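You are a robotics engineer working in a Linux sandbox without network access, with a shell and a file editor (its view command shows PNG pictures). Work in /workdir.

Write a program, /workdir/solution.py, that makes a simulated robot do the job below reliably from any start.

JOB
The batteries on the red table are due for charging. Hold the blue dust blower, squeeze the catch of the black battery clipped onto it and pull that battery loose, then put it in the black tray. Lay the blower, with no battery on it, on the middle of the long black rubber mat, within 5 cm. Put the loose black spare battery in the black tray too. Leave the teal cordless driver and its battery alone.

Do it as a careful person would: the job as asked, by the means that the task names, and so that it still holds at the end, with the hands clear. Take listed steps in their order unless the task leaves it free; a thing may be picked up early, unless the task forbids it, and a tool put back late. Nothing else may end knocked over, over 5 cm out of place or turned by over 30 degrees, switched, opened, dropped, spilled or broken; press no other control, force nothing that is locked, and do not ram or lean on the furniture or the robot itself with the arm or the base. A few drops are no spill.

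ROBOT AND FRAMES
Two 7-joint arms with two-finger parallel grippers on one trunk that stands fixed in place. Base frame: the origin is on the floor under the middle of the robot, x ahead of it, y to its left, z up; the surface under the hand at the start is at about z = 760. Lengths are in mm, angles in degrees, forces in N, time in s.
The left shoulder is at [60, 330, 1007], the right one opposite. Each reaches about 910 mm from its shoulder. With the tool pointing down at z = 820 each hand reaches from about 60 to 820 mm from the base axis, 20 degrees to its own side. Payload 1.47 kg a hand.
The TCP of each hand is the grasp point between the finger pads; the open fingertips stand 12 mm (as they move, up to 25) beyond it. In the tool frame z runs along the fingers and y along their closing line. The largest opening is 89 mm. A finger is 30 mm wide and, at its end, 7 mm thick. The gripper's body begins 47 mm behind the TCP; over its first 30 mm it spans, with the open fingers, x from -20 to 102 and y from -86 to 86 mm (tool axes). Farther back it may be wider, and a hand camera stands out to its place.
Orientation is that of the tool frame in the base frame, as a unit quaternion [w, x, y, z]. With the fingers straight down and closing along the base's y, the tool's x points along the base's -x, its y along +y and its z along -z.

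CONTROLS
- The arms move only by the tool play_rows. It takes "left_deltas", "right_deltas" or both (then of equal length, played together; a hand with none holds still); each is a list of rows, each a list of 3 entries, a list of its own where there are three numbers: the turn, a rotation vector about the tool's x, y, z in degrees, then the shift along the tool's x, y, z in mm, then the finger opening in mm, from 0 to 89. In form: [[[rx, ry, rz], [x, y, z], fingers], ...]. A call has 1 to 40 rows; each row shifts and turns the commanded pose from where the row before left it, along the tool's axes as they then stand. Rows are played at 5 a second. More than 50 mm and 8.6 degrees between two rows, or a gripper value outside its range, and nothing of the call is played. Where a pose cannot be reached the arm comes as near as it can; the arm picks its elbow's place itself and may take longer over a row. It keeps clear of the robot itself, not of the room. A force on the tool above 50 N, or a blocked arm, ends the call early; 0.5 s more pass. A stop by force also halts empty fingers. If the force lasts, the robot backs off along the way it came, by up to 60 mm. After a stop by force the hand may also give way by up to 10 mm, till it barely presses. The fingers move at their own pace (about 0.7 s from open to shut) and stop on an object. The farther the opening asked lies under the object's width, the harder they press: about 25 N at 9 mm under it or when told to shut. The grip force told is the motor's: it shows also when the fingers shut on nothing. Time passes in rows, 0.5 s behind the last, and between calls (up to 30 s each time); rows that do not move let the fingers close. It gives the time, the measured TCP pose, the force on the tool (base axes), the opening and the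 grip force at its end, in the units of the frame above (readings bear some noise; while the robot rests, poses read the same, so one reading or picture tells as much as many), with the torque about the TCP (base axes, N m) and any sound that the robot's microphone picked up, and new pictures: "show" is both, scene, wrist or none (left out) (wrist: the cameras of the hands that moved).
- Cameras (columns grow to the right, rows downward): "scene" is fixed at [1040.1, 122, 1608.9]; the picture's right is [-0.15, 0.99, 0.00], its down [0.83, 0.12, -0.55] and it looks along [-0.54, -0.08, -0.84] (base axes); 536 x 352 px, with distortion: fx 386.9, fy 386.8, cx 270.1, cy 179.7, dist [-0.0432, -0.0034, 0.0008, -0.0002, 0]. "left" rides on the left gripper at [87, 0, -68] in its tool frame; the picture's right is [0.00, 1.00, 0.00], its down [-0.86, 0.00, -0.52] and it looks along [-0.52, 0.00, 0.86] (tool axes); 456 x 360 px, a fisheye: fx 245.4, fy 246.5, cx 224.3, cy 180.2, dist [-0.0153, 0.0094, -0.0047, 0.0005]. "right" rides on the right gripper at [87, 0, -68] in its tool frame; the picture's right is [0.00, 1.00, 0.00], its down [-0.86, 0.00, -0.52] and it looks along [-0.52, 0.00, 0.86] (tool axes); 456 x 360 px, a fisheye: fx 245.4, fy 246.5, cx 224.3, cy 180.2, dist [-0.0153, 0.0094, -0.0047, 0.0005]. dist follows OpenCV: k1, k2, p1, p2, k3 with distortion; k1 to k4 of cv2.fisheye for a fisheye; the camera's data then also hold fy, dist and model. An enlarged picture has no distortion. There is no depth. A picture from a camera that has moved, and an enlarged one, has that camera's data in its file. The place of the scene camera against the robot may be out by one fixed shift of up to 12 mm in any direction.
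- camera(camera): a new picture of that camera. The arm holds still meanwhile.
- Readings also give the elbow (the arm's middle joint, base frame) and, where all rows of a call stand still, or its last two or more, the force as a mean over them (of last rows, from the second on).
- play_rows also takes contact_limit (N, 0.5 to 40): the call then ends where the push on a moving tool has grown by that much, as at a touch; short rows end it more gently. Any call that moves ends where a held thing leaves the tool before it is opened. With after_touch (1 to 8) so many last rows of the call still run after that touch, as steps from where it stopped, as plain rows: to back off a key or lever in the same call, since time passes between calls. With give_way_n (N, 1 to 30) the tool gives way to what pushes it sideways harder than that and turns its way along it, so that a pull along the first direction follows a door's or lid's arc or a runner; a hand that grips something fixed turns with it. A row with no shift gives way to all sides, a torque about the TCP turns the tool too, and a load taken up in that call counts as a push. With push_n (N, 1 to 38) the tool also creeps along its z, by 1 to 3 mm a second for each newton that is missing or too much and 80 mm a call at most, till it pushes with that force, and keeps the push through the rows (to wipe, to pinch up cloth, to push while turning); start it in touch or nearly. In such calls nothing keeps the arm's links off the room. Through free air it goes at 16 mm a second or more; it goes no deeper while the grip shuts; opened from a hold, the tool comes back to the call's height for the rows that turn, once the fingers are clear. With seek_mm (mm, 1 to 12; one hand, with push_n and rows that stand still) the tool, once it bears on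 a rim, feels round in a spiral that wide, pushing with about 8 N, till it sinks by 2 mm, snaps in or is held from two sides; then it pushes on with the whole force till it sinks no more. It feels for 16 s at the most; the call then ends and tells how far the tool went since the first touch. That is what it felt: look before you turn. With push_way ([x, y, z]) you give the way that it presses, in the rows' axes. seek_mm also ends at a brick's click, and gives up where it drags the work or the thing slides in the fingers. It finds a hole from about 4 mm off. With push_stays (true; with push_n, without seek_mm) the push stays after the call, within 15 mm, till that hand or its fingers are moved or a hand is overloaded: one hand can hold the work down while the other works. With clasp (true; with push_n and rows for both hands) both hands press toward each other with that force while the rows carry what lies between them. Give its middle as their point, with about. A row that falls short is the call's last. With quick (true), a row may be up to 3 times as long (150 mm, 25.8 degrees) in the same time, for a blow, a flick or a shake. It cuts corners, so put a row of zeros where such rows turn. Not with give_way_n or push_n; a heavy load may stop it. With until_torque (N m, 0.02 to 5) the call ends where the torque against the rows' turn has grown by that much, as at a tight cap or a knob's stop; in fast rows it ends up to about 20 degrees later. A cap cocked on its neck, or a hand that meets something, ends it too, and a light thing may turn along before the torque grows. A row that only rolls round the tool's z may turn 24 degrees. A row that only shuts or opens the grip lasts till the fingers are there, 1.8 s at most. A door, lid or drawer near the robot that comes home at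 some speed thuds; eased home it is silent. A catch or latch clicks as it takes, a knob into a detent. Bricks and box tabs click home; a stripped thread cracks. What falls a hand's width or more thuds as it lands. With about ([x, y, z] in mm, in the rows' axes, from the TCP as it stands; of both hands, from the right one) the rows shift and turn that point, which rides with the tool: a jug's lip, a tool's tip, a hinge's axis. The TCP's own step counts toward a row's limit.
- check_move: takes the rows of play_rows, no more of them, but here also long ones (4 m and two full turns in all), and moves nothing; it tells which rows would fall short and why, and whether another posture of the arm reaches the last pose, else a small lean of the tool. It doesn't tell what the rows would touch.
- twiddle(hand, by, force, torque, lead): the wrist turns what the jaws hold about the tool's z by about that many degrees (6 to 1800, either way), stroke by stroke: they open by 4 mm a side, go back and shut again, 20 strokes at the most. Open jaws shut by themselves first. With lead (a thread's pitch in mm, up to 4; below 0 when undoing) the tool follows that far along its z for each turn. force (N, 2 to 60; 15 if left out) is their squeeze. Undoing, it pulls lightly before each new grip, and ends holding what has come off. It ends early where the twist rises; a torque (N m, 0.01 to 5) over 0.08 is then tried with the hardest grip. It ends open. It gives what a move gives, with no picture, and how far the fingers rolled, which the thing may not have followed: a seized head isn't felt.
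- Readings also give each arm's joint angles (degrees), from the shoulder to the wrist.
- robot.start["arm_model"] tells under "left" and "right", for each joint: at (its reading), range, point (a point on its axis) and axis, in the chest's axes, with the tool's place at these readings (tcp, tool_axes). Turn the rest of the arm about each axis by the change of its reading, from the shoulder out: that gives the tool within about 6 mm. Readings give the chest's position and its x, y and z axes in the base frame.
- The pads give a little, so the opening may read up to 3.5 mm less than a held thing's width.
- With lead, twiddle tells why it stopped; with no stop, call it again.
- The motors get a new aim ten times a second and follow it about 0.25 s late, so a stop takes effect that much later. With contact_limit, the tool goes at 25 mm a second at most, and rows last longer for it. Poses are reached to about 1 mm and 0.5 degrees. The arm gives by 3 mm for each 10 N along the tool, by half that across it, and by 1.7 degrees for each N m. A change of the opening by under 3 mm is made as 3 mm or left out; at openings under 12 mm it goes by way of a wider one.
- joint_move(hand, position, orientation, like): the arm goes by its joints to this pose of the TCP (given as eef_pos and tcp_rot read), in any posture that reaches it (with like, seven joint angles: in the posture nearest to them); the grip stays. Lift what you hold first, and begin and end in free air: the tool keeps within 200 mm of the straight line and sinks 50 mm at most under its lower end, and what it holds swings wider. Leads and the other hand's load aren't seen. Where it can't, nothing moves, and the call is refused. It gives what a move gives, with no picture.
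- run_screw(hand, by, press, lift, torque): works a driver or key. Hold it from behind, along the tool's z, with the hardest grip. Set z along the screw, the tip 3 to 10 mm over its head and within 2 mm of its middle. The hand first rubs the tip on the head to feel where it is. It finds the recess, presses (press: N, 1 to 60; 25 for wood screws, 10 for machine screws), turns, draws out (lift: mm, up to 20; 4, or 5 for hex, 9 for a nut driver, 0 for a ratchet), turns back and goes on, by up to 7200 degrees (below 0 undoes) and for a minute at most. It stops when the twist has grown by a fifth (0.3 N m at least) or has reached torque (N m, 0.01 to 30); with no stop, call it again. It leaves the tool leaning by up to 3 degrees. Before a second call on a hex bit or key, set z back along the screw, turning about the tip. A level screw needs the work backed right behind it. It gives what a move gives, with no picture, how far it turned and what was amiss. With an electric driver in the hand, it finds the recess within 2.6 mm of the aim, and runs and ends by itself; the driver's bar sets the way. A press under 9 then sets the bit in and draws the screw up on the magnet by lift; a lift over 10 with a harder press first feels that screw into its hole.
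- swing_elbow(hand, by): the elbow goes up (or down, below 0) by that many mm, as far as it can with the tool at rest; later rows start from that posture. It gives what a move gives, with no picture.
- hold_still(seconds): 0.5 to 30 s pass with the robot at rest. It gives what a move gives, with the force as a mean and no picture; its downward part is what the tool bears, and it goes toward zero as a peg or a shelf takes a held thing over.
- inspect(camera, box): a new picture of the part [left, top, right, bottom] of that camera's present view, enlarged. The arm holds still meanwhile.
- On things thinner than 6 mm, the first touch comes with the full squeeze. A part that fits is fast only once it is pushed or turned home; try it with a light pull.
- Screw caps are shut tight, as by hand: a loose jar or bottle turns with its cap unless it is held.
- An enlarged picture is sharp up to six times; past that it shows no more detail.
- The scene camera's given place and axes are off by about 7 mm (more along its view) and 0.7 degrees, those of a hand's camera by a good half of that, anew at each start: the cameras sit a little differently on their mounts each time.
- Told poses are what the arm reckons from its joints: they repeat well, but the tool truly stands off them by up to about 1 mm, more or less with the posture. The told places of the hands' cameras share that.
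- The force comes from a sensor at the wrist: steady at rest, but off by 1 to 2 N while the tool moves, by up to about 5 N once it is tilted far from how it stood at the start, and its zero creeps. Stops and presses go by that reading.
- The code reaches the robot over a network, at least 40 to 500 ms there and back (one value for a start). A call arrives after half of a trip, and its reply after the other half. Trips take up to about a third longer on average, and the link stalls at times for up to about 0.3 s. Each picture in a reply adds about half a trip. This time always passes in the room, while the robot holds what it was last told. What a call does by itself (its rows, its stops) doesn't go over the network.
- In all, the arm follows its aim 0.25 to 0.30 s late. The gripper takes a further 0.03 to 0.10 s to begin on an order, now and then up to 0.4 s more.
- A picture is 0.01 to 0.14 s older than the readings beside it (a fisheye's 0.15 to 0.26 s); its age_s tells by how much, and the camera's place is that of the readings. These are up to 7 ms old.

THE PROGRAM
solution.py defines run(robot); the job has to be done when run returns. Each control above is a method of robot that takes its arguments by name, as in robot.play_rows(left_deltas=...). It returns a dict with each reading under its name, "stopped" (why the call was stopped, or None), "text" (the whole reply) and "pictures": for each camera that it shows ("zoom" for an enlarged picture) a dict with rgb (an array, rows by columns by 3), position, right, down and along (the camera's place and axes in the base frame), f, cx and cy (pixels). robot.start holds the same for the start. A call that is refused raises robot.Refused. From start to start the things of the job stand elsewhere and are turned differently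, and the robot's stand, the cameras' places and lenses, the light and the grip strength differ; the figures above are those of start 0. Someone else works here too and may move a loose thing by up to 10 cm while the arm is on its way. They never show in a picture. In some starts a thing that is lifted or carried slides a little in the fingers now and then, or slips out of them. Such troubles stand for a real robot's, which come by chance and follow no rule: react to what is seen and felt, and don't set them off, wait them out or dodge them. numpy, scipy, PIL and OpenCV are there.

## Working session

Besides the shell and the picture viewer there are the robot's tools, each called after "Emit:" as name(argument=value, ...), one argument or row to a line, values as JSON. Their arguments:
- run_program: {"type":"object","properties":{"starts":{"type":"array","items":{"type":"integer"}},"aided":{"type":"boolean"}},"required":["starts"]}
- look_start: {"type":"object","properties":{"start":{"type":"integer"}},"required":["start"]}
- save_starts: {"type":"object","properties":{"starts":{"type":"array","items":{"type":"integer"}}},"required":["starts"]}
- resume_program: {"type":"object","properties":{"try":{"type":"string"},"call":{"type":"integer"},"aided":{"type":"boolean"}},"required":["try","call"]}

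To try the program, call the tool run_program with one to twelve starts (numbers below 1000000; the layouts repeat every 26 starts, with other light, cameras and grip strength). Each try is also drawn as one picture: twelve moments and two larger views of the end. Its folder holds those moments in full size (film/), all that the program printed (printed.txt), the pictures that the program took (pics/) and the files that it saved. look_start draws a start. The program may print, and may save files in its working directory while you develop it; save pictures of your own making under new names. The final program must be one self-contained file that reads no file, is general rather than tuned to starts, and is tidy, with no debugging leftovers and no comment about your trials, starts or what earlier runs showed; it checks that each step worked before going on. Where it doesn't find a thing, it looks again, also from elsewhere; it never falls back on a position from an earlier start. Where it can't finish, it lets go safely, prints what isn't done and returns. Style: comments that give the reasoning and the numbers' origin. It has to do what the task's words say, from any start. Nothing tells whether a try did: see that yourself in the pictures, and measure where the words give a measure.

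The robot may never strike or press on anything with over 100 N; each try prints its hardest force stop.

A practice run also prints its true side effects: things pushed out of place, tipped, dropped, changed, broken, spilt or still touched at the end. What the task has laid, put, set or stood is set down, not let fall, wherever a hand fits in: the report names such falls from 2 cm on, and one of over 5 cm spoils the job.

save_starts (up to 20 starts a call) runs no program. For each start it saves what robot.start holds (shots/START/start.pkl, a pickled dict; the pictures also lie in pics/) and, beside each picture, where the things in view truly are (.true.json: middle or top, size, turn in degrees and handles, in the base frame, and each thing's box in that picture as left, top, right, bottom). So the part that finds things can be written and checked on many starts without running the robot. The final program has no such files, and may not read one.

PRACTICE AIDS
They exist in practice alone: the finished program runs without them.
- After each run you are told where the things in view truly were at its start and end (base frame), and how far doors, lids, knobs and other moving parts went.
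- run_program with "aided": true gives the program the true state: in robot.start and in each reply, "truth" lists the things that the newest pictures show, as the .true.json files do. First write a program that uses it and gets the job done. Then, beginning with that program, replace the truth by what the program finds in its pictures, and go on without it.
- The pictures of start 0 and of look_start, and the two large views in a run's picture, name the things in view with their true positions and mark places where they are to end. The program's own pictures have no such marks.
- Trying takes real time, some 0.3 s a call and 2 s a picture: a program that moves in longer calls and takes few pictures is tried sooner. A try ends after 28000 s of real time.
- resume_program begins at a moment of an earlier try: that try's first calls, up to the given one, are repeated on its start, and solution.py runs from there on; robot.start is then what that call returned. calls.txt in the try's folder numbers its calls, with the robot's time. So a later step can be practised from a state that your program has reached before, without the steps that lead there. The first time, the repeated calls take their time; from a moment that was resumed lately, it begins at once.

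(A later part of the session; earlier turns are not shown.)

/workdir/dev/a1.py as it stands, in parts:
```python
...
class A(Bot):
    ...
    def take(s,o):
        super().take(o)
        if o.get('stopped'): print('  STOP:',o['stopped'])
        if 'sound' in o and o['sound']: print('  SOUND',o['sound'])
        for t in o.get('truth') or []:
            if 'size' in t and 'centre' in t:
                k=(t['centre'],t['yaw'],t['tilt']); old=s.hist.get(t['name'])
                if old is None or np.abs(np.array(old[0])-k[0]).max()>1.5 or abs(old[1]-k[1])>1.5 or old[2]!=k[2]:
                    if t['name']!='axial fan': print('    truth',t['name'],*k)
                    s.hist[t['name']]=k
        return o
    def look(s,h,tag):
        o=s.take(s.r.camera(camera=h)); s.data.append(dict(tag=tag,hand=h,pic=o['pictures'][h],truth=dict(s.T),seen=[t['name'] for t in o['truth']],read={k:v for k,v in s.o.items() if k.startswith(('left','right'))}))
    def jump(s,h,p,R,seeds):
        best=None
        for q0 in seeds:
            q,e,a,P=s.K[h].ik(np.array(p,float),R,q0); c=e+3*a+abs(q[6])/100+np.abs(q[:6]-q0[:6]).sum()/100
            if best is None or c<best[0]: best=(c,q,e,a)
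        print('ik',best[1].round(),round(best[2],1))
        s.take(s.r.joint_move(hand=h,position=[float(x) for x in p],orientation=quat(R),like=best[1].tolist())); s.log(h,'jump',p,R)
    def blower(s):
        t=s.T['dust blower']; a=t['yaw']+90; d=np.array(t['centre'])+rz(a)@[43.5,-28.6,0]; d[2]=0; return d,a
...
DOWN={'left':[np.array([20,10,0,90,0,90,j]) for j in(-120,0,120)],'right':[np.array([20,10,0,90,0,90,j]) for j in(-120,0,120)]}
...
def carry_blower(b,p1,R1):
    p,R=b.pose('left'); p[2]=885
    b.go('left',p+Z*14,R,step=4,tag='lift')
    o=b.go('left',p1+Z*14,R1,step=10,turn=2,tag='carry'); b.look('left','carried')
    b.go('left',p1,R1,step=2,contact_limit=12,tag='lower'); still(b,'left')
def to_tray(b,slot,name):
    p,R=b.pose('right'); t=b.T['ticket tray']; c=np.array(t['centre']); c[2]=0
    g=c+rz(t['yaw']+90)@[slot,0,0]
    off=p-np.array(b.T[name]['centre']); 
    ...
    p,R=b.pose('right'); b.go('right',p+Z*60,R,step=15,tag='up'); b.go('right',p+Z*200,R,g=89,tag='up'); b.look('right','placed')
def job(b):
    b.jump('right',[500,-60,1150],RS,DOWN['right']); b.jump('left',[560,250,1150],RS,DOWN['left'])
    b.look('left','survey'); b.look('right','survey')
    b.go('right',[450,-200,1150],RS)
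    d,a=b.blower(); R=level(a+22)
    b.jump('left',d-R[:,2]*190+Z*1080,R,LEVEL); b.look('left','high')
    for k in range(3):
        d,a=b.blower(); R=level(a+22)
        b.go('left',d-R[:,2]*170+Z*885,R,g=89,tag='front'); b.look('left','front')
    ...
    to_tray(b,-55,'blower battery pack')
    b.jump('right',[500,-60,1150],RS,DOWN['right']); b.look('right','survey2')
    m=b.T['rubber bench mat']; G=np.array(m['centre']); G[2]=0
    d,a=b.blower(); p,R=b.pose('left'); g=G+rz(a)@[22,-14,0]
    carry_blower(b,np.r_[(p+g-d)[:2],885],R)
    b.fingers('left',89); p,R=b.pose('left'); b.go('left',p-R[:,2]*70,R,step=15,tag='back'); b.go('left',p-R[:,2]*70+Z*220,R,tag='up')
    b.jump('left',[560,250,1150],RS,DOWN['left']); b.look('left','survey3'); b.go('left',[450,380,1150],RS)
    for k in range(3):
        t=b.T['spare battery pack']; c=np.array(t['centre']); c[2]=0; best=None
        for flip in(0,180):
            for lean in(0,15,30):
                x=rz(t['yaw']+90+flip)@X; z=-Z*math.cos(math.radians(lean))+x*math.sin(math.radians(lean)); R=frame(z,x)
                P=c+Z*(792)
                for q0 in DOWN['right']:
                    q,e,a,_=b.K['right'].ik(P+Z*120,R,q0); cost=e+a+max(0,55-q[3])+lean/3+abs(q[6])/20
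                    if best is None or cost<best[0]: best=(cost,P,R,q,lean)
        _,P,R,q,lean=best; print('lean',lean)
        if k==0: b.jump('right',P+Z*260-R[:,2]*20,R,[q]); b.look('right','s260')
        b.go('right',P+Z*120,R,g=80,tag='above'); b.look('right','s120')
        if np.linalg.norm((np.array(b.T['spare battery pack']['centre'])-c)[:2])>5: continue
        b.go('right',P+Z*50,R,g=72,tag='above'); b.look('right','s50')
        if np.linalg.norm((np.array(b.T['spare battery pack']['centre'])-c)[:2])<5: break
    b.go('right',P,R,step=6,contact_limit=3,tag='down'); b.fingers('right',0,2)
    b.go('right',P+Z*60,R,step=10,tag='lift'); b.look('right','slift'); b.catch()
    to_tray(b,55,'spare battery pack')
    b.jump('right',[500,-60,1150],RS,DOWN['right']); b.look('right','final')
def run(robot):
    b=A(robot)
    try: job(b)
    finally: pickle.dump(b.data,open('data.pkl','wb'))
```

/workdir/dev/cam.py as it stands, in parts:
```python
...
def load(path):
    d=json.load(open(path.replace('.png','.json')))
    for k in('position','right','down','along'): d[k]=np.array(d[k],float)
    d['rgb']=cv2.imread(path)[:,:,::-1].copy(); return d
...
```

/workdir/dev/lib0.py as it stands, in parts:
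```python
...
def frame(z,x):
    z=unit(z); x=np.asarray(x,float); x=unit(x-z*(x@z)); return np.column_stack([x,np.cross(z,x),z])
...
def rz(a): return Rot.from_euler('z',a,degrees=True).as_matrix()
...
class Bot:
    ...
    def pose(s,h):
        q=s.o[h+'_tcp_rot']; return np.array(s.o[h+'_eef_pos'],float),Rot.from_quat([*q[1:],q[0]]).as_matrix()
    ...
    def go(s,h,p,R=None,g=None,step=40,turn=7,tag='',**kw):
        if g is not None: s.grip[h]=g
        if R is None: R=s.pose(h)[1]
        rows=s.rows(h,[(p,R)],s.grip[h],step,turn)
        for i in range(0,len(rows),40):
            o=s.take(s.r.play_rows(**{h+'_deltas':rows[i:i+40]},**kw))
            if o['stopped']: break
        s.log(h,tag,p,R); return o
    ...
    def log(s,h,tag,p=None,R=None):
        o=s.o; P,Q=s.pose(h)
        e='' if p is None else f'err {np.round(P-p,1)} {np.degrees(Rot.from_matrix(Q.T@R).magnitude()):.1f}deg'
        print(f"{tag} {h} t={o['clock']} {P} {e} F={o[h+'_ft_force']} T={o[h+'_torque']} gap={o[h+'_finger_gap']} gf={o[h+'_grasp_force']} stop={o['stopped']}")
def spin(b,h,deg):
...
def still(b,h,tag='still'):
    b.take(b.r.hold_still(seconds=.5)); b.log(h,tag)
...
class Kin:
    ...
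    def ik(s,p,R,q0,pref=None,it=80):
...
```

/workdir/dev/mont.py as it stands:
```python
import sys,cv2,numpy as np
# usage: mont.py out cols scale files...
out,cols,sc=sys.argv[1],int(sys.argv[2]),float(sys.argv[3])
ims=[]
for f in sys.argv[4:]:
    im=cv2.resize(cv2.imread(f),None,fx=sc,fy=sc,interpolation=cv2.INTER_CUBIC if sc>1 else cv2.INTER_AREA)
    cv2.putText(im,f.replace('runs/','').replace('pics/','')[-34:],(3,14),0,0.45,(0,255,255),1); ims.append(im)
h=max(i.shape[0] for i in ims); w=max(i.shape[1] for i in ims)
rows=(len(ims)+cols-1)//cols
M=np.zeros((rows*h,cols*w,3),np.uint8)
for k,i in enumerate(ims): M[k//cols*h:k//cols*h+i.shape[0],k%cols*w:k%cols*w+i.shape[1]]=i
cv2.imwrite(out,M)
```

```bash
cd /workdir; sed -e 's/stop=stopped.*/STOPPED/; s/ stop=None//; s/STOP: stopped in row \([0-9]*\).*: the force on the tool changed.*/touch row \1/' runs/015_start0/printed.txt | cut -c1-200 | head -100
```

```text
    truth dust blower [700.0, 214.0, 836.0] -98.0 0
    truth blower battery pack [750.0, 171.0, 926.0] -98.0 0
    truth rubber bench mat [585.0, 165.0, 761.0] -86.0 0
    truth spare battery pack [623.0, -22.0, 777.0] -6.0 0
    truth ticket tray [470.0, -170.0, 777.0] -90.0 0
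ik [ 31.  11.   1.  73.  -0.  96. -58.] 0.0
jump right t=2.5 [ 500.4  -60.3 1149.8] err [ 0.4 -0.3 -0.2] 0.3deg F=[-0.3, -0.3, -0.3] T=[0.05, -0.05, 0.0] gap=88.7 gf=0.1
ik [13.  9. -4. 76.  1. 95. 99.] 0.0
jump left t=8.1 [ 560.1  250.2 1150. ] err [0.1 0.2 0. ] 0.2deg F=[0.3, -0.5, -0.3] T=[0.07, 0.04, -0.01] gap=88.7 gf=0.0
 right t=10.0 [ 450.1 -199.7 1149. ] err [ 0.1  0.3 -1. ] 0.1deg F=[-0.5, -0.2, -0.2] T=[0.04, -0.08, 0.0] gap=88.7 gf=0.0
ik [  16.   -9.   23.  139. -114.   61.   49.] 0.0
    truth projection lens [820.0, 45.0, 802.0] -90.0 0
jump left t=13.1 [ 554.6  133.3 1079.4] err [-0.1 -0.4 -0.6] 0.3deg F=[-0.2, -0.3, 0.1] T=[0.01, 0.06, 0.07] gap=88.7 gf=0.0
    truth ring choke [870.0, -10.0, 766.0] -90.0 0
    truth transformer [850.0, -70.0, 773.0] -60.0 0
    truth lamp blower [773.0, -154.0, 777.0] -50.0 0
    truth heat sink [940.0, 90.0, 771.0] 24.0 0
front left t=15.0 [574.3 139.4 884.7] err [ 0.2  0.9 -0.3] 0.3deg F=[-0.3, -0.4, -0.1] T=[0.01, 0.05, 0.1] gap=88.7 gf=0.1
front2 left t=16.2 [633.1 153.6 885.7] err [0.7 0.6 0.7] 0.6deg F=[-0.2, -0.9, 0.0] T=[0.01, 0.03, 0.15] gap=69.9 gf=0.0
    truth dichroic mirror [1050.0, 70.0, 763.0] -50.0 0
    truth capacitor [950.0, -120.0, 778.0] -90.0 0
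in left t=18.3 [665.8 161.9 884.9] err [-0.5  0.4 -0.1] 0.6deg F=[-0.2, -0.3, -0.3] T=[0.01, 0.01, 0.08] gap=69.9 gf=0.2
  touch row 10
neck left t=21.0 [679.4 164.3 884.7] err [-6.3 -2.  -0.3] 0.3deg F=[-1.6, -0.4, 0.8] T=[0.0, 0.07, 0.06] gap=69.9 gf=0.1 STOPPED
 left t=21.8 [677.1 164.3 885.5] err [0.6 0.7 0.5] 0.4deg F=[0.1, -0.5, 0.4] T=[0.0, 0.1, 0.12] gap=69.9 gf=0.1
radius 64.6317715395468
grip left t=23.3 [675.5 162.4 884.8]  F=[-3.2, -1.3, 0.9] T=[0.03, 0.04, 0.17] gap=48.1 gf=24.4
    truth dust blower [702.0, 214.0, 850.0] -98.0 0
    truth blower battery pack [752.0, 172.0, 940.0] -98.0 0
lift left t=25.9 [676.8 163.6 898.8] err [ 1.3  1.2 -0.2] 0.2deg F=[0.1, 0.1, -10.9] T=[-0.31, 0.78, 0.06] gap=48.1 gf=24.8
    truth dust blower [508.0, 165.0, 850.0] -103.0 0
    truth blower battery pack [554.0, 118.0, 940.0] -103.0 0
carry left t=31.6 [477.9 116.6 897.9] err [ 0.7 -1.2 -1.1] 0.6deg F=[0.2, -0.6, -11.3] T=[-0.23, 0.74, 0.13] gap=48.1 gf=24.7
    truth dust blower [507.0, 166.0, 837.0] -104.0 0
    truth blower battery pack [553.0, 118.0, 927.0] -104.0 0
lower left t=33.8 [476.6 118.2 885.1] err [-0.6  0.4  0.1] 0.3deg F=[-0.4, 0.1, -10.3] T=[-0.16, 0.65, 0.06] gap=48.1 gf=25.2
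still left t=34.9 [476.6 118.3 885.1]  F=[-0.2, 0.1, -10.5] T=[-0.19, 0.59, 0.08] gap=48.1 gf=24.9
ik [ 18.  19.   5.  72.  29.  80. -52.] 0.0
jump right t=37.1 [ 568.3    8.9 1142.4] err [-0.1  0.   0. ] 0.3deg F=[-0.1, -0.1, -0.1] T=[0.03, -0.02, -0.01] gap=88.7 gf=0.0
 right t=38.5 [ 562.6   56.  1037.4] err [ 0.  -0.5  1.3] 0.3deg F=[-0.3, -0.3, -0.1] T=[0.09, -0.06, -0.03] gap=88.7 gf=0.1
 right t=40.0 [559.1  88.4 983.8] err [-0.2  0.2 -1.5] 0.3deg F=[-0.1, -0.1, 0.4] T=[0.02, -0.03, -0.01] gap=88.7 gf=0.1
 right t=42.3 [556.9 109.6 952.2] err [-0.3  0.3  0.8] 0.2deg F=[-0.1, -0.5, -0.1] T=[0.1, -0.01, -0.01] gap=88.7 gf=0.1
at right t=43.9 [555.8 113.8 942.2] err [-0.8 -0.8 -0.8] 0.3deg F=[-0.7, -0.3, -0.6] T=[0.08, -0.08, -0.05] gap=88.7 gf=0.0
    truth dust blower [507.0, 166.0, 837.0] -104.0 1
    truth blower battery pack [554.0, 119.0, 927.0] -104.0 1
grip right t=45.8 [555.2 114.4 943.6]  F=[-4.8, -2.7, 2.4] T=[0.02, -0.07, 0.07] gap=72.8 gf=24.9
    left t=45.8 [477.1 118.7 886.1]  F=[2.0, 0.0, -7.0] T=[-0.23, 0.72, 0.1] gap=48.1 gf=25.3
   catch 12.8 spare catch -0.0
pull right t=47.0 [555.4 113.9 943.6]  F=[-4.2, -1.5, -1.3] T=[0.1, -0.04, -0.03] gap=72.8 gf=25.3
    left t=47.0 [477.1 118.3 886.1]  F=[2.4, -0.6, -6.7] T=[-0.39, 0.7, 0.12] gap=48.1 gf=24.5
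    truth dust blower [507.0, 166.0, 837.0] -104.0 0
    truth blower battery pack [555.0, 119.0, 932.0] -104.0 1
pull right t=48.0 [556.4 113.9 948.8]  F=[-0.3, -0.6, -2.6] T=[0.14, -0.04, -0.04] gap=72.8 gf=24.6
    left t=48.0 [476.5 118.5 885.7]  F=[-0.2, -0.6, -8.8] T=[-0.2, 0.51, 0.11] gap=48.1 gf=24.9
    truth dust blower [507.0, 166.0, 837.0] -104.0 1
    truth blower battery pack [555.0, 120.0, 935.0] -104.0 1
pull right t=49.9 [556.7 114.8 951.5]  F=[0.0, 0.1, -2.1] T=[0.02, -0.01, 0.0] gap=72.8 gf=25.2
    left t=49.9 [476.7 118.5 885.8]  F=[0.2, -0.6, -9.0] T=[-0.21, 0.56, 0.13] gap=48.1 gf=24.6
    truth blower battery pack [555.0, 120.0, 938.0] -104.0 1
pull right t=50.9 [556.6 114.9 954.5]  F=[-0.1, -0.5, -2.1] T=[0.09, -0.02, -0.02] gap=72.8 gf=24.6
    left t=50.9 [476.7 118.5 885.8]  F=[0.1, -0.6, -8.9] T=[-0.2, 0.54, 0.13] gap=48.1 gf=24.7
    truth blower battery pack [555.0, 119.0, 941.0] -104.0 1
pull right t=52.0 [556.4 114.6 957.5]  F=[-0.4, -0.7, -1.7] T=[0.08, -0.05, -0.04] gap=72.8 gf=24.8
    left t=52.0 [476.6 118.5 885.8]  F=[-0.1, -0.4, -9.0] T=[-0.21, 0.56, 0.1] gap=48.1 gf=24.8
    truth blower battery pack [554.0, 120.0, 977.0] -104.0 1
out right t=54.2 [555.5 114.6 993.7] err [0.3 0.2 0.1] 0.3deg F=[-0.6, -0.2, -2.1] T=[0.05, -0.09, -0.06] gap=72.8 gf=25.1
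   catch 13.0 spare catch -0.0
    truth blower battery pack [414.0, -171.0, 978.0] -83.0 1
    truth loose lamp door [450.0, -503.0, 770.0] -94.0 0
    truth main board [650.0, -440.0, 767.0] -10.0 0
over tray right t=57.7 [ 417.8 -175.   994.4] err [-0.5 -0.5  0.7] 0.3deg F=[0.0, 0.1, -2.3] T=[0.03, 0.01, 0.01] gap=72.8 gf=24.6
    truth blower battery pack [416.0, -171.0, 826.0] -83.0 0
near right t=59.9 [ 419.1 -174.5  842. ] err [0.8 0.  0.3] 0.2deg F=[-0.3, -0.2, -2.2] T=[0.06, -0.04, -0.02] gap=72.8 gf=24.6
    truth blower battery pack [415.0, -171.0, 795.0] -83.0 0
near right t=61.9 [ 418.2 -175.2  811.4] err [-0.1 -0.7 -0.3] 0.5deg F=[-0.7, -0.2, -2.5] T=[0.07, -0.07, -0.04] gap=72.8 gf=24.6
  touch row 10
    truth blower battery pack [416.0, -170.0, 780.0] -83.0 0
touch right t=64.5 [ 419.  -174.2  796.8] err [0.7 0.3 6.1] 0.2deg F=[-0.3, 0.0, -1.9] T=[0.0, -0.05, -0.01] gap=72.8 gf=24.4 STOPPED
    truth blower battery pack [414.0, -171.0, 780.0] -83.0 0
grip right t=65.6 [ 419.3 -174.1  797. ]  F=[-0.6, -0.5, -0.1] T=[0.1, -0.08, -0.06] gap=88.7 gf=0.1
up right t=67.1 [ 419.3 -175.1  856.9] err [ 0.  -1.  -0.1] 0.1deg F=[-0.3, -0.7, -0.4] T=[0.14, -0.03, -0.05] gap=88.7 gf=0.0
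up right t=68.5 [ 419.3 -174.7  997.3] err [ 0.  -0.6  0.3] 0.1deg F=[0.0, -0.4, 0.5] T=[0.05, -0.03, -0.01] gap=88.7 gf=0.0
ik [ 31.  11.   1.  73.  -0.  96. -58.] 0.0
jump right t=70.6 [ 499.7  -60.3 1149.4] err [-0.3 -0.3 -0.6] 0.4deg F=[-0.5, -0.5, -0.5] T=[0.07, -0.07, 0.0] gap=88.7 gf=0.0
    truth dust blower [506.0, 166.0, 849.0] -104.0 1
lift left t=72.2 [476.4 118.5 898. ] err [-0.1 -0.1 -1. ] 0.1deg F=[0.1, -0.4, -9.5] T=[-0.23, 0.57, 0.09] gap=48.1 gf=24.5
    truth dust blower [568.0, 185.0, 850.0] -104.0 1
carry left t=74.2 [538.3 137.5 899.1] err [0.1 0.5 0.1] 0.1deg F=[0.2, 0.0, -9.6] T=[-0.22, 0.58, 0.06] gap=48.1 gf=25.1
    truth dust blower [568.0, 184.0, 837.0] -104.0 0
lower left t=76.6 [537.9 136.2 885.2] err [-0.3 -0.8  0.2] 0.2deg F=[-0.9, -0.6, -6.9] T=[-0.14, 0.51, 0.17] gap=48.1 gf=25.2
still left t=77.7 [537.8 136.2 885. ]  F=[-0.8, -0.6, -7.0] T=[-0.13, 0.39, 0.12] gap=48.1 gf=24.8
grip left t=79.7 [538.5 135.7 884.6]  F=[0.3, -0.7, -0.1] T=[0.01, 0.03, 0.14] gap=88.7 gf=0.1
back left t=81.4 [468.7 126.7 884.4] err [-0.4  0.5  0.2] 0.2deg F=[0.0, -0.6, 0.0] T=[0.02, 0.04, 0.13] gap=88.7 gf=0.1
up left t=83.2 [ 468.7  126.1 1104.8] err [-0.4 -0.1  0.6] 0.0deg F=[0.0, 0.1, 0.4] T=[0.0, 0.08, 0.05] gap=88.7 gf=0.1
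ik [13.  9. -4. 76.  1. 95. 99.] 0.0
jump left t=86.2 [ 560.   250.5 1150.3] err [0.  0.5 0.3] 0.3deg F=[0.4, -0.1, -0.1] T=[0.01, 0.06, 0.0] gap=88.7 gf=0.2
 left t=88.8 [ 451.   378.6 1149.8] err [ 1.  -1.4 -0.2] 0.6deg F=[0.2, -0.2, -0.4] T=[0.03, 0.05, 0.0] gap=88.7 gf=0.1
lean 0
ik [ 25.  46.  11.  33.  -8. 102. -53.] 0.0
jump right t=90.7 [ 623.1  -22.1 1072.4] err [ 0.1 -0.1  0.4] 0.1deg F=[-0.5, -0.3, -0.1] T=[0.04, -0.09, 0.0] gap=88.7 gf=0.0
```

```bash
cd /workdir; ls runs/015_start1 runs/015_start1/pics | grep -v json | tr '\n' ' '; python dev/mont.py dev/m.png 5 0.85 $(ls runs/015_start1/pics/*.png | grep -v '/000_' | head -25)
```

```text
runs/015_start1: calls.txt data.pkl film film.png pics printed.txt solution.py  runs/015_start1/pics: 000_left.png 000_right.png 000_scene.png 004_left.png 005_right.png 009_left.png 011_left.png 013_left.png 020_left.png 024_left.png 029_right.png 031_right.png 033_right.png 037_right.png 039_right.png 048_right.png 051_right.png 053_right.png 061_right.png 063_right.png 067_left.png 076_left.png 080_right.png 082_right.png 085_right.png 090_right.png 093_right.png 095_right.png 102_right.png 105_right.png 
```

View /workdir/dev/m.png

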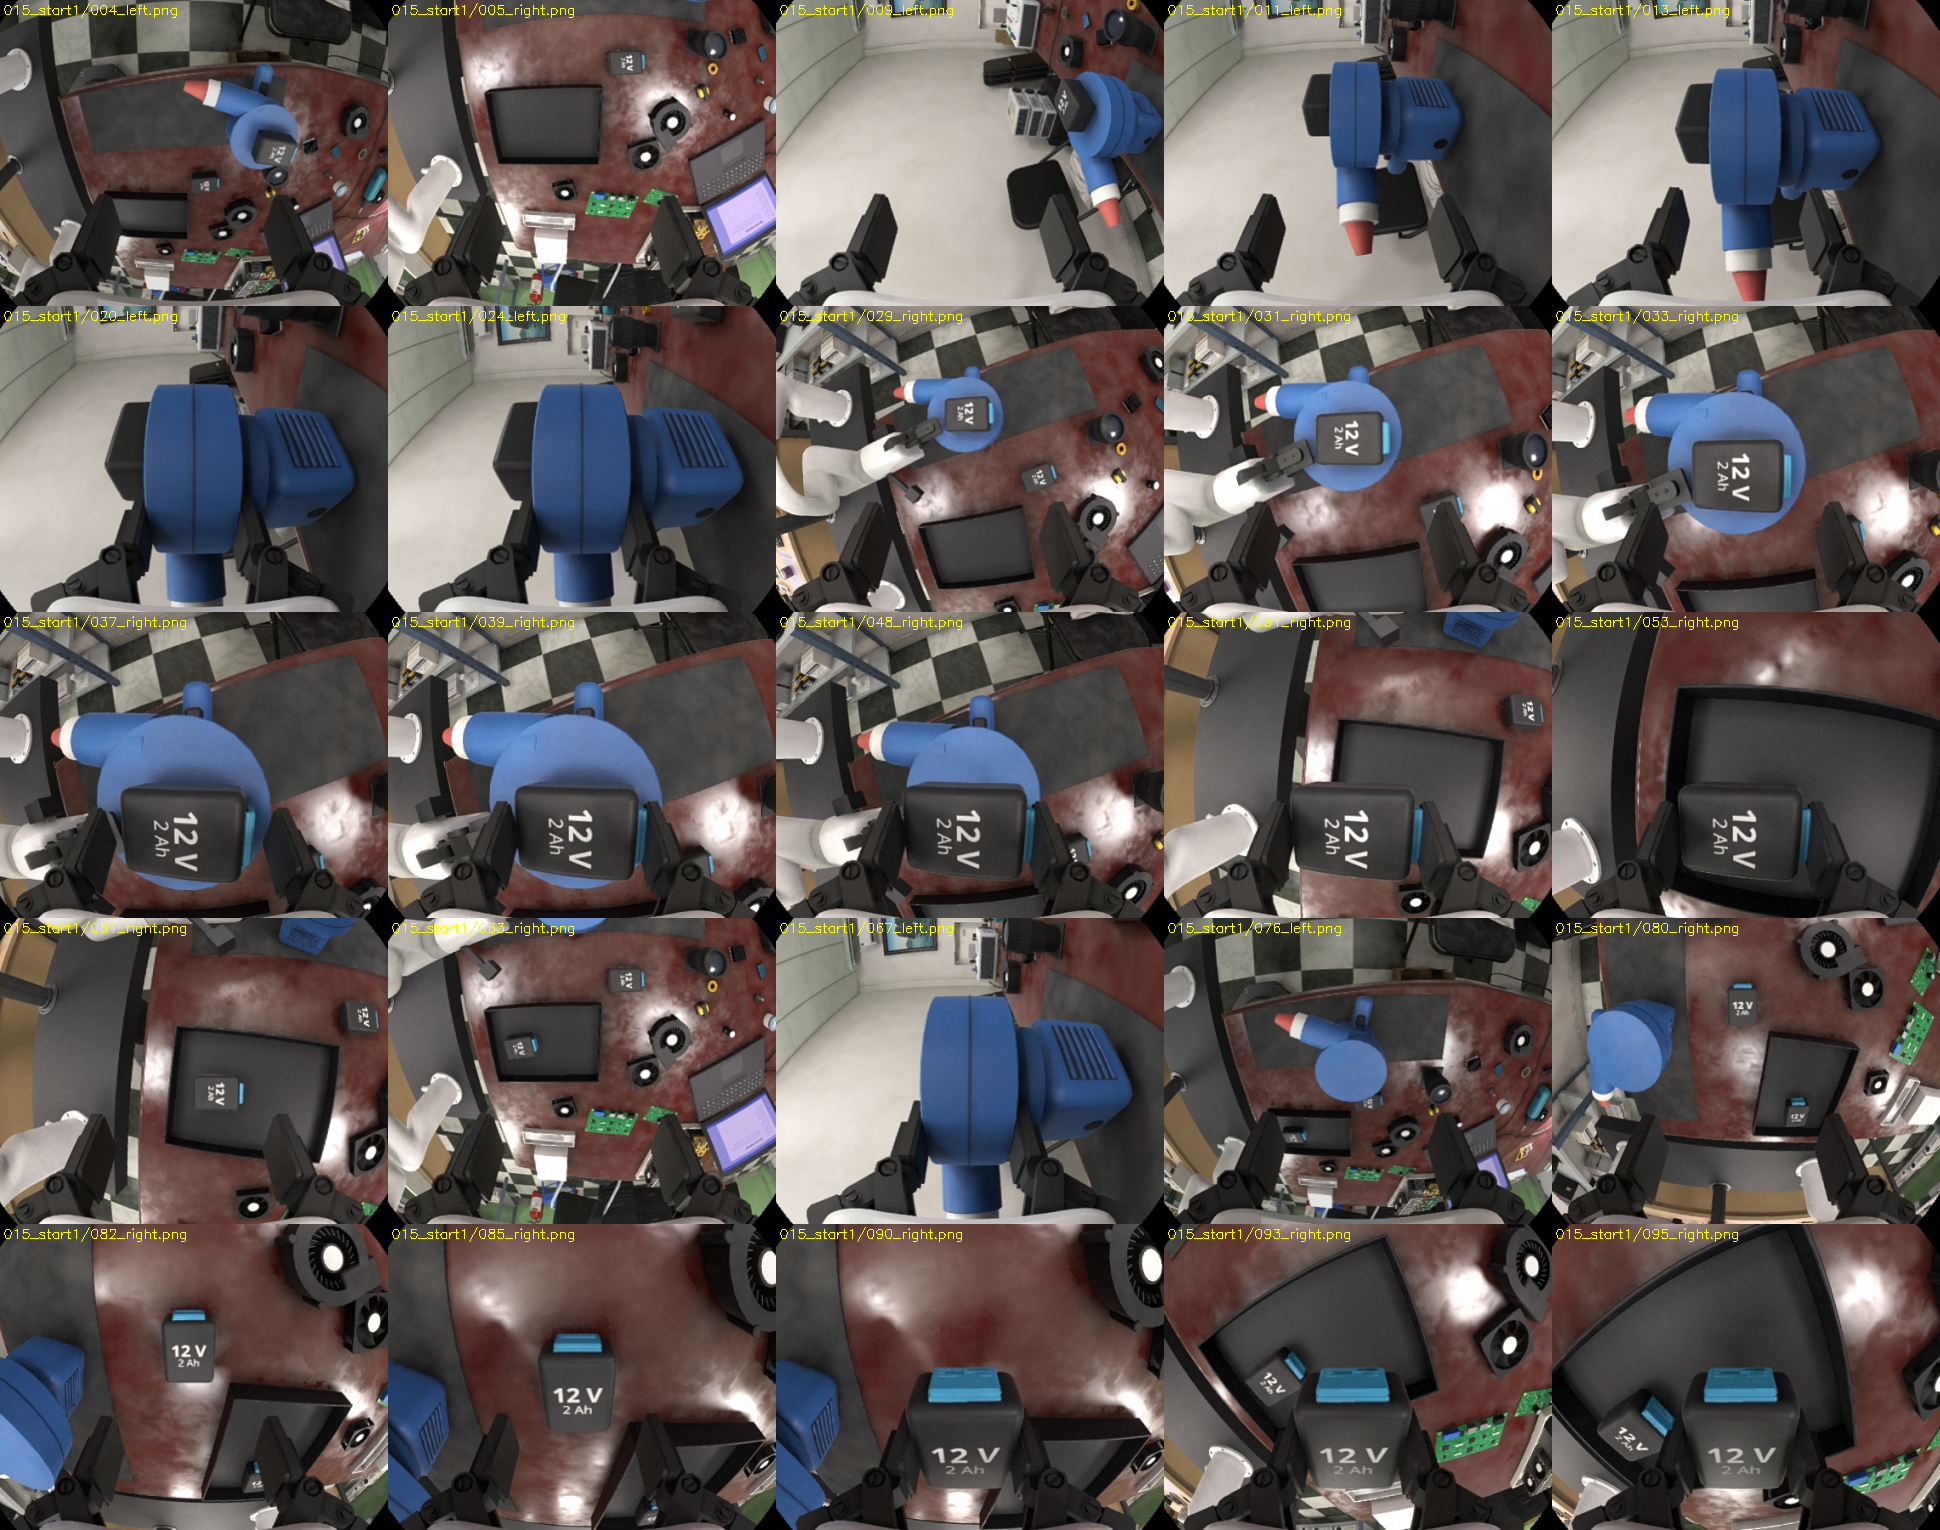

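```bash
cd /workdir; cat > dev/l2.py <<'E'
import json,numpy as np
for s in range(26):
    T={}
    for c in ('scene','left','right'):
        for t in json.load(open(f'shots/{s}/pics/000_{c}.true.json'))['things']:
            if 'centre' in t: T.setdefault(t['name'],t)
    m=np.array(T['rubber bench mat']['centre'][:2]); sp=T['spare battery pack']; p=np.array(sp['centre'][:2])
    print(s,m,'spare',p,'rel',p-m,'catch az',(sp['yaw']+90+180)%360-180,'disc',round(np.linalg.norm(p-m-[19,-19])),'lens',round(np.linalg.norm(p-m-[235,-120])),'reach',round(np.linalg.norm(p-[60,-330])))
E
python dev/l2.py; python - <<'E'
import pickle
d=pickle.load(open('/workdir/runs/015_start1/data.pkl','rb'))
for n,t in d[-1]['truth'].items(): print(n,t.get('centre'),t.get('size'),t.get('yaw'))
E
```

```text
0 [585. 165.] spare [623. -22.] rel [  38. -187.] catch az 84.0 disc 169 lens 208 reach 642
1 [535. 165.] spare [596. -20.] rel [  61. -185.] catch az 6.0 disc 171 lens 186 reach 619
2 [585. 165.] spare [568. -13.] rel [ -17. -178.] catch az 91.0 disc 163 lens 259 reach 599
3 [535. 115.] spare [648. -60.] rel [ 113. -175.] catch az 24.0 disc 182 lens 134 reach 647
4 [535. 165.] spare [624. -24.] rel [  89. -189.] catch az 161.0 disc 184 lens 161 reach 642
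5 [585. 215.] spare [459.  30.] rel [-126. -185.] catch az -99.0 disc 220 lens 367 reach 537
6 [585. 215.] spare [536.  41.] rel [ -49. -174.] catch az -96.0 disc 169 lens 289 reach 604
7 [635. 165.] spare [727.  15.] rel [  92. -150.] catch az 146.0 disc 150 lens 146 reach 751
8 [585. 115.] spare [475. -36.] rel [-110. -151.] catch az 30.0 disc 185 lens 346 reach 509
9 [535. 165.] spare [540. -15.] rel [   5. -180.] catch az -151.0 disc 162 lens 238 reach 574
10 [585. 165.] spare [712.   3.] rel [ 127. -162.] catch az -132.0 disc 179 lens 116 reach 732
11 [585. 165.] spare [565.  -8.] rel [ -20. -173.] catch az 89.0 disc 159 lens 260 reach 599
12 [585. 165.] spare [729.  18.] rel [ 144. -147.] catch az -91.0 disc 179 lens 95 reach 754
13 [635. 215.] spare [786.  29.] rel [ 151. -186.] catch az 169.0 disc 213 lens 107 reach 810
14 [585. 215.] spare [740.  25.] rel [ 155. -190.] catch az -107.0 disc 218 lens 106 reach 767
15 [535. 165.] spare [458.  -7.] rel [ -77. -172.] catch az 8.0 disc 181 lens 316 reach 513
16 [585. 115.] spare [610. -70.] rel [  25. -185.] catch az 94.0 disc 166 lens 220 reach 608
17 [585. 215.] spare [644.  -7.] rel [  59. -222.] catch az 85.0 disc 207 lens 203 reach 667
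18 [535. 115.] spare [576. -66.] rel [  41. -181.] catch az 39.0 disc 163 lens 203 reach 580
19 [535. 165.] spare [439.  10.] rel [ -96. -155.] catch az 179.0 disc 178 lens 333 reach 509
20 [585. 165.] spare [449.  -9.] rel [-136. -174.] catch az 64.0 disc 219 lens 375 reach 504
21 [585. 115.] spare [655. -76.] rel [  70. -191.] catch az 161.0 disc 179 lens 180 reach 647
22 [585. 115.] spare [649. -35.] rel [  64. -150.] catch az 25.0 disc 139 lens 174 reach 659
23 [535. 115.] spare [453. -70.] rel [ -82. -185.] catch az 36.0 disc 194 lens 324 reach 471
24 [635. 215.] spare [600.  47.] rel [ -35. -168.] catch az -66.0 disc 158 lens 274 reach 659
25 [635. 215.] spare [710.  62.] rel [  75. -153.] catch az -43.0 disc 145 lens 163 reach 759
dust blower [517.0, 183.0, 836.0] [184.0, 216.0, 147.0] -103.0
blower battery pack [363.0, -170.0, 780.0] [52.0, 68.0, 34.0] -83.0
rubber bench mat [535.0, 165.0, 761.0] [170.0, 500.0, 3.0] -86.0
spare battery pack [476.0, -170.0, 780.0] [52.0, 68.0, 34.0] -25.0
ticket tray [420.0, -170.0, 777.0] [190.0, 260.0, 35.0] -90.0
spare battery pack release catch [491.0, -137.0, 781.0] None None
blower battery pack release catch [400.0, -166.0, 781.0] None None
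lamp blower [723.0, -154.0, 777.0] [110.0, 102.0, 34.0] -50.0
dust blower trigger [570.0, 218.0, 836.0] None None
axial fan [670.0, -251.0, 771.0] [80.0, 80.0, 22.0] -70.0
projection lens [770.0, 45.0, 802.0] [62.0, 62.0, 85.0] -90.0
ring choke [820.0, -10.0, 766.0] [30.0, 29.0, 12.0] -90.0
transformer [800.0, -70.0, 773.0] [34.0, 32.0, 26.0] -60.0
heat sink [890.0, 90.0, 771.0] [40.0, 36.0, 22.0] 24.0
dichroic mirror [1000.0, 70.0, 763.0] [44.0, 30.0, 6.0] -50.0
capacitor [900.0, -120.0, 778.0] [22.0, 22.0, 36.0] -90.0
loose lamp door [400.0, -503.0, 770.0] [60.0, 170.0, 20.0] -94.0
main board [600.0, -440.0, 767.0] [150.0, 100.0, 15.0] -10.0
```

```bash
cd /workdir; python - <<'E'
s=open('dev/a1.py').read()
old=s[s.index("        t=b.T['spare battery pack']; c=np.array(t['centre']); c[2]=0; best=None"):s.index("        if k==0: b.jump(")]
new='''        t=b.T['spare battery pack']; c=np.array(t['centre']); c[2]=0; best=None; d,a=b.blower()
        tr=b.T['ticket tray']; L=np.array(b.T['rubber bench mat']['centre'])+[235,-120,0]
        for flip in(0,180,90,270):
            for lean in(0,15,30,-15,-30):
                x=rz(t['yaw']+90+flip)@X; z=-Z*math.cos(math.radians(lean))+x*math.sin(math.radians(lean)); R=frame(z,x)
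                P=c+Z*(792); W=np.vstack([hand_cloud(72 if flip%180==0 else 89)@R.T+P+Z*h for h in(0,40,80,120)])
                cl=np.maximum(np.linalg.norm((W-d)[:,:2],axis=1)-64,W[:,2]-909).min()
                cl=min(cl,np.maximum(np.linalg.norm((W-L)[:,:2],axis=1)-33,W[:,2]-845).min())
                q=(W-tr['centre'])@rz(tr['yaw']+90); cl=min(cl,np.maximum(np.maximum(abs(q[:,0])-130,abs(q[:,1])-95),W[:,2]-795).min())
                for q0 in DOWN['right']:
                    q,e,a,_=b.K['right'].ik(P+Z*120,R,q0); cost=e+a+max(0,55-q[3])+abs(lean)/3+abs(q[6])/20+5*max(0,15-cl)+(flip%180)/3
                    if best is None or cost<best[0]: best=(cost,P,R,q,(lean,flip,cl))
        _,P,R,q,lean=best; print('lean',lean,_); gg=72 if lean[1]%180==0 else 89
'''
s=s.replace(old,new)
s=s.replace("if k==0: b.jump('right',P+Z*260-R[:,2]*20,R,[q]); b.look('right','s260')","if k: b.go('right',b.pose('right')[0]+Z*100)\n        b.jump('right',P+Z*240-R[:,2]*20,R,[q]); b.look('right','s260')")
s=s.replace("R,g=80,tag='above'","R,g=gg,tag='above'").replace("R,g=72,tag='above'","R,g=gg,tag='above'")
s=s.replace("def job(b):",'''def hand_cloud(g):
    h=g/2; B=[((-15,15),(h,h+8),(-20,18)),((-12,12),(h,h+16),(-35,-20)),((-10,10),(h,h+32),(-48,-35)),((-10,10),(h,h+44),(-75,-48)),((-25,25),(0,50),(-145,-42)),((-57,-25),(0,18),(-115,-77)),((25,108),(0,22),(-92,-52)),((-40,40),(0,50),(-250,-145))]
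    P=np.vstack([np.stack(np.meshgrid(*[np.linspace(a,c,int((c-a)/14)+2) for a,c in bx]),-1).reshape(-1,3) for bx in B])
    return np.vstack([P,P*[1,-1,1]])
def job(b):''')
s=s.replace("b.go('left',p1,R1,step=2,contact_limit=12,tag='lower'); still(b,'left')","b.go('left',p1,R1,step=2,contact_limit=12,tag='lower'); still(b,'left')\n    for k in range(4):\n        if b.o['left_ft_force'][2]>-2.5: break\n        b.take(b.r.play_rows(left_deltas=[[[0,0,0],(R1.T@Z*-1).tolist(),0]])); b.log('left','settle')")
s=s.replace("print('  STOP:',o['stopped'])","print('  STOP:',o['stopped'][:110])")
s=s.replace("    finally: pickle","    finally: print('\\n'*900); pickle")
open('dev/a1.py','w').write(s)
l=open('dev/lib0.py').read()
l=l.replace(''' stop={o['stopped']}")''','''")''')
open('dev/lib0.py','w').write(l)
E
cat dev/lib0.py dev/a1.py > solution.py
```

```text
(no output)
```

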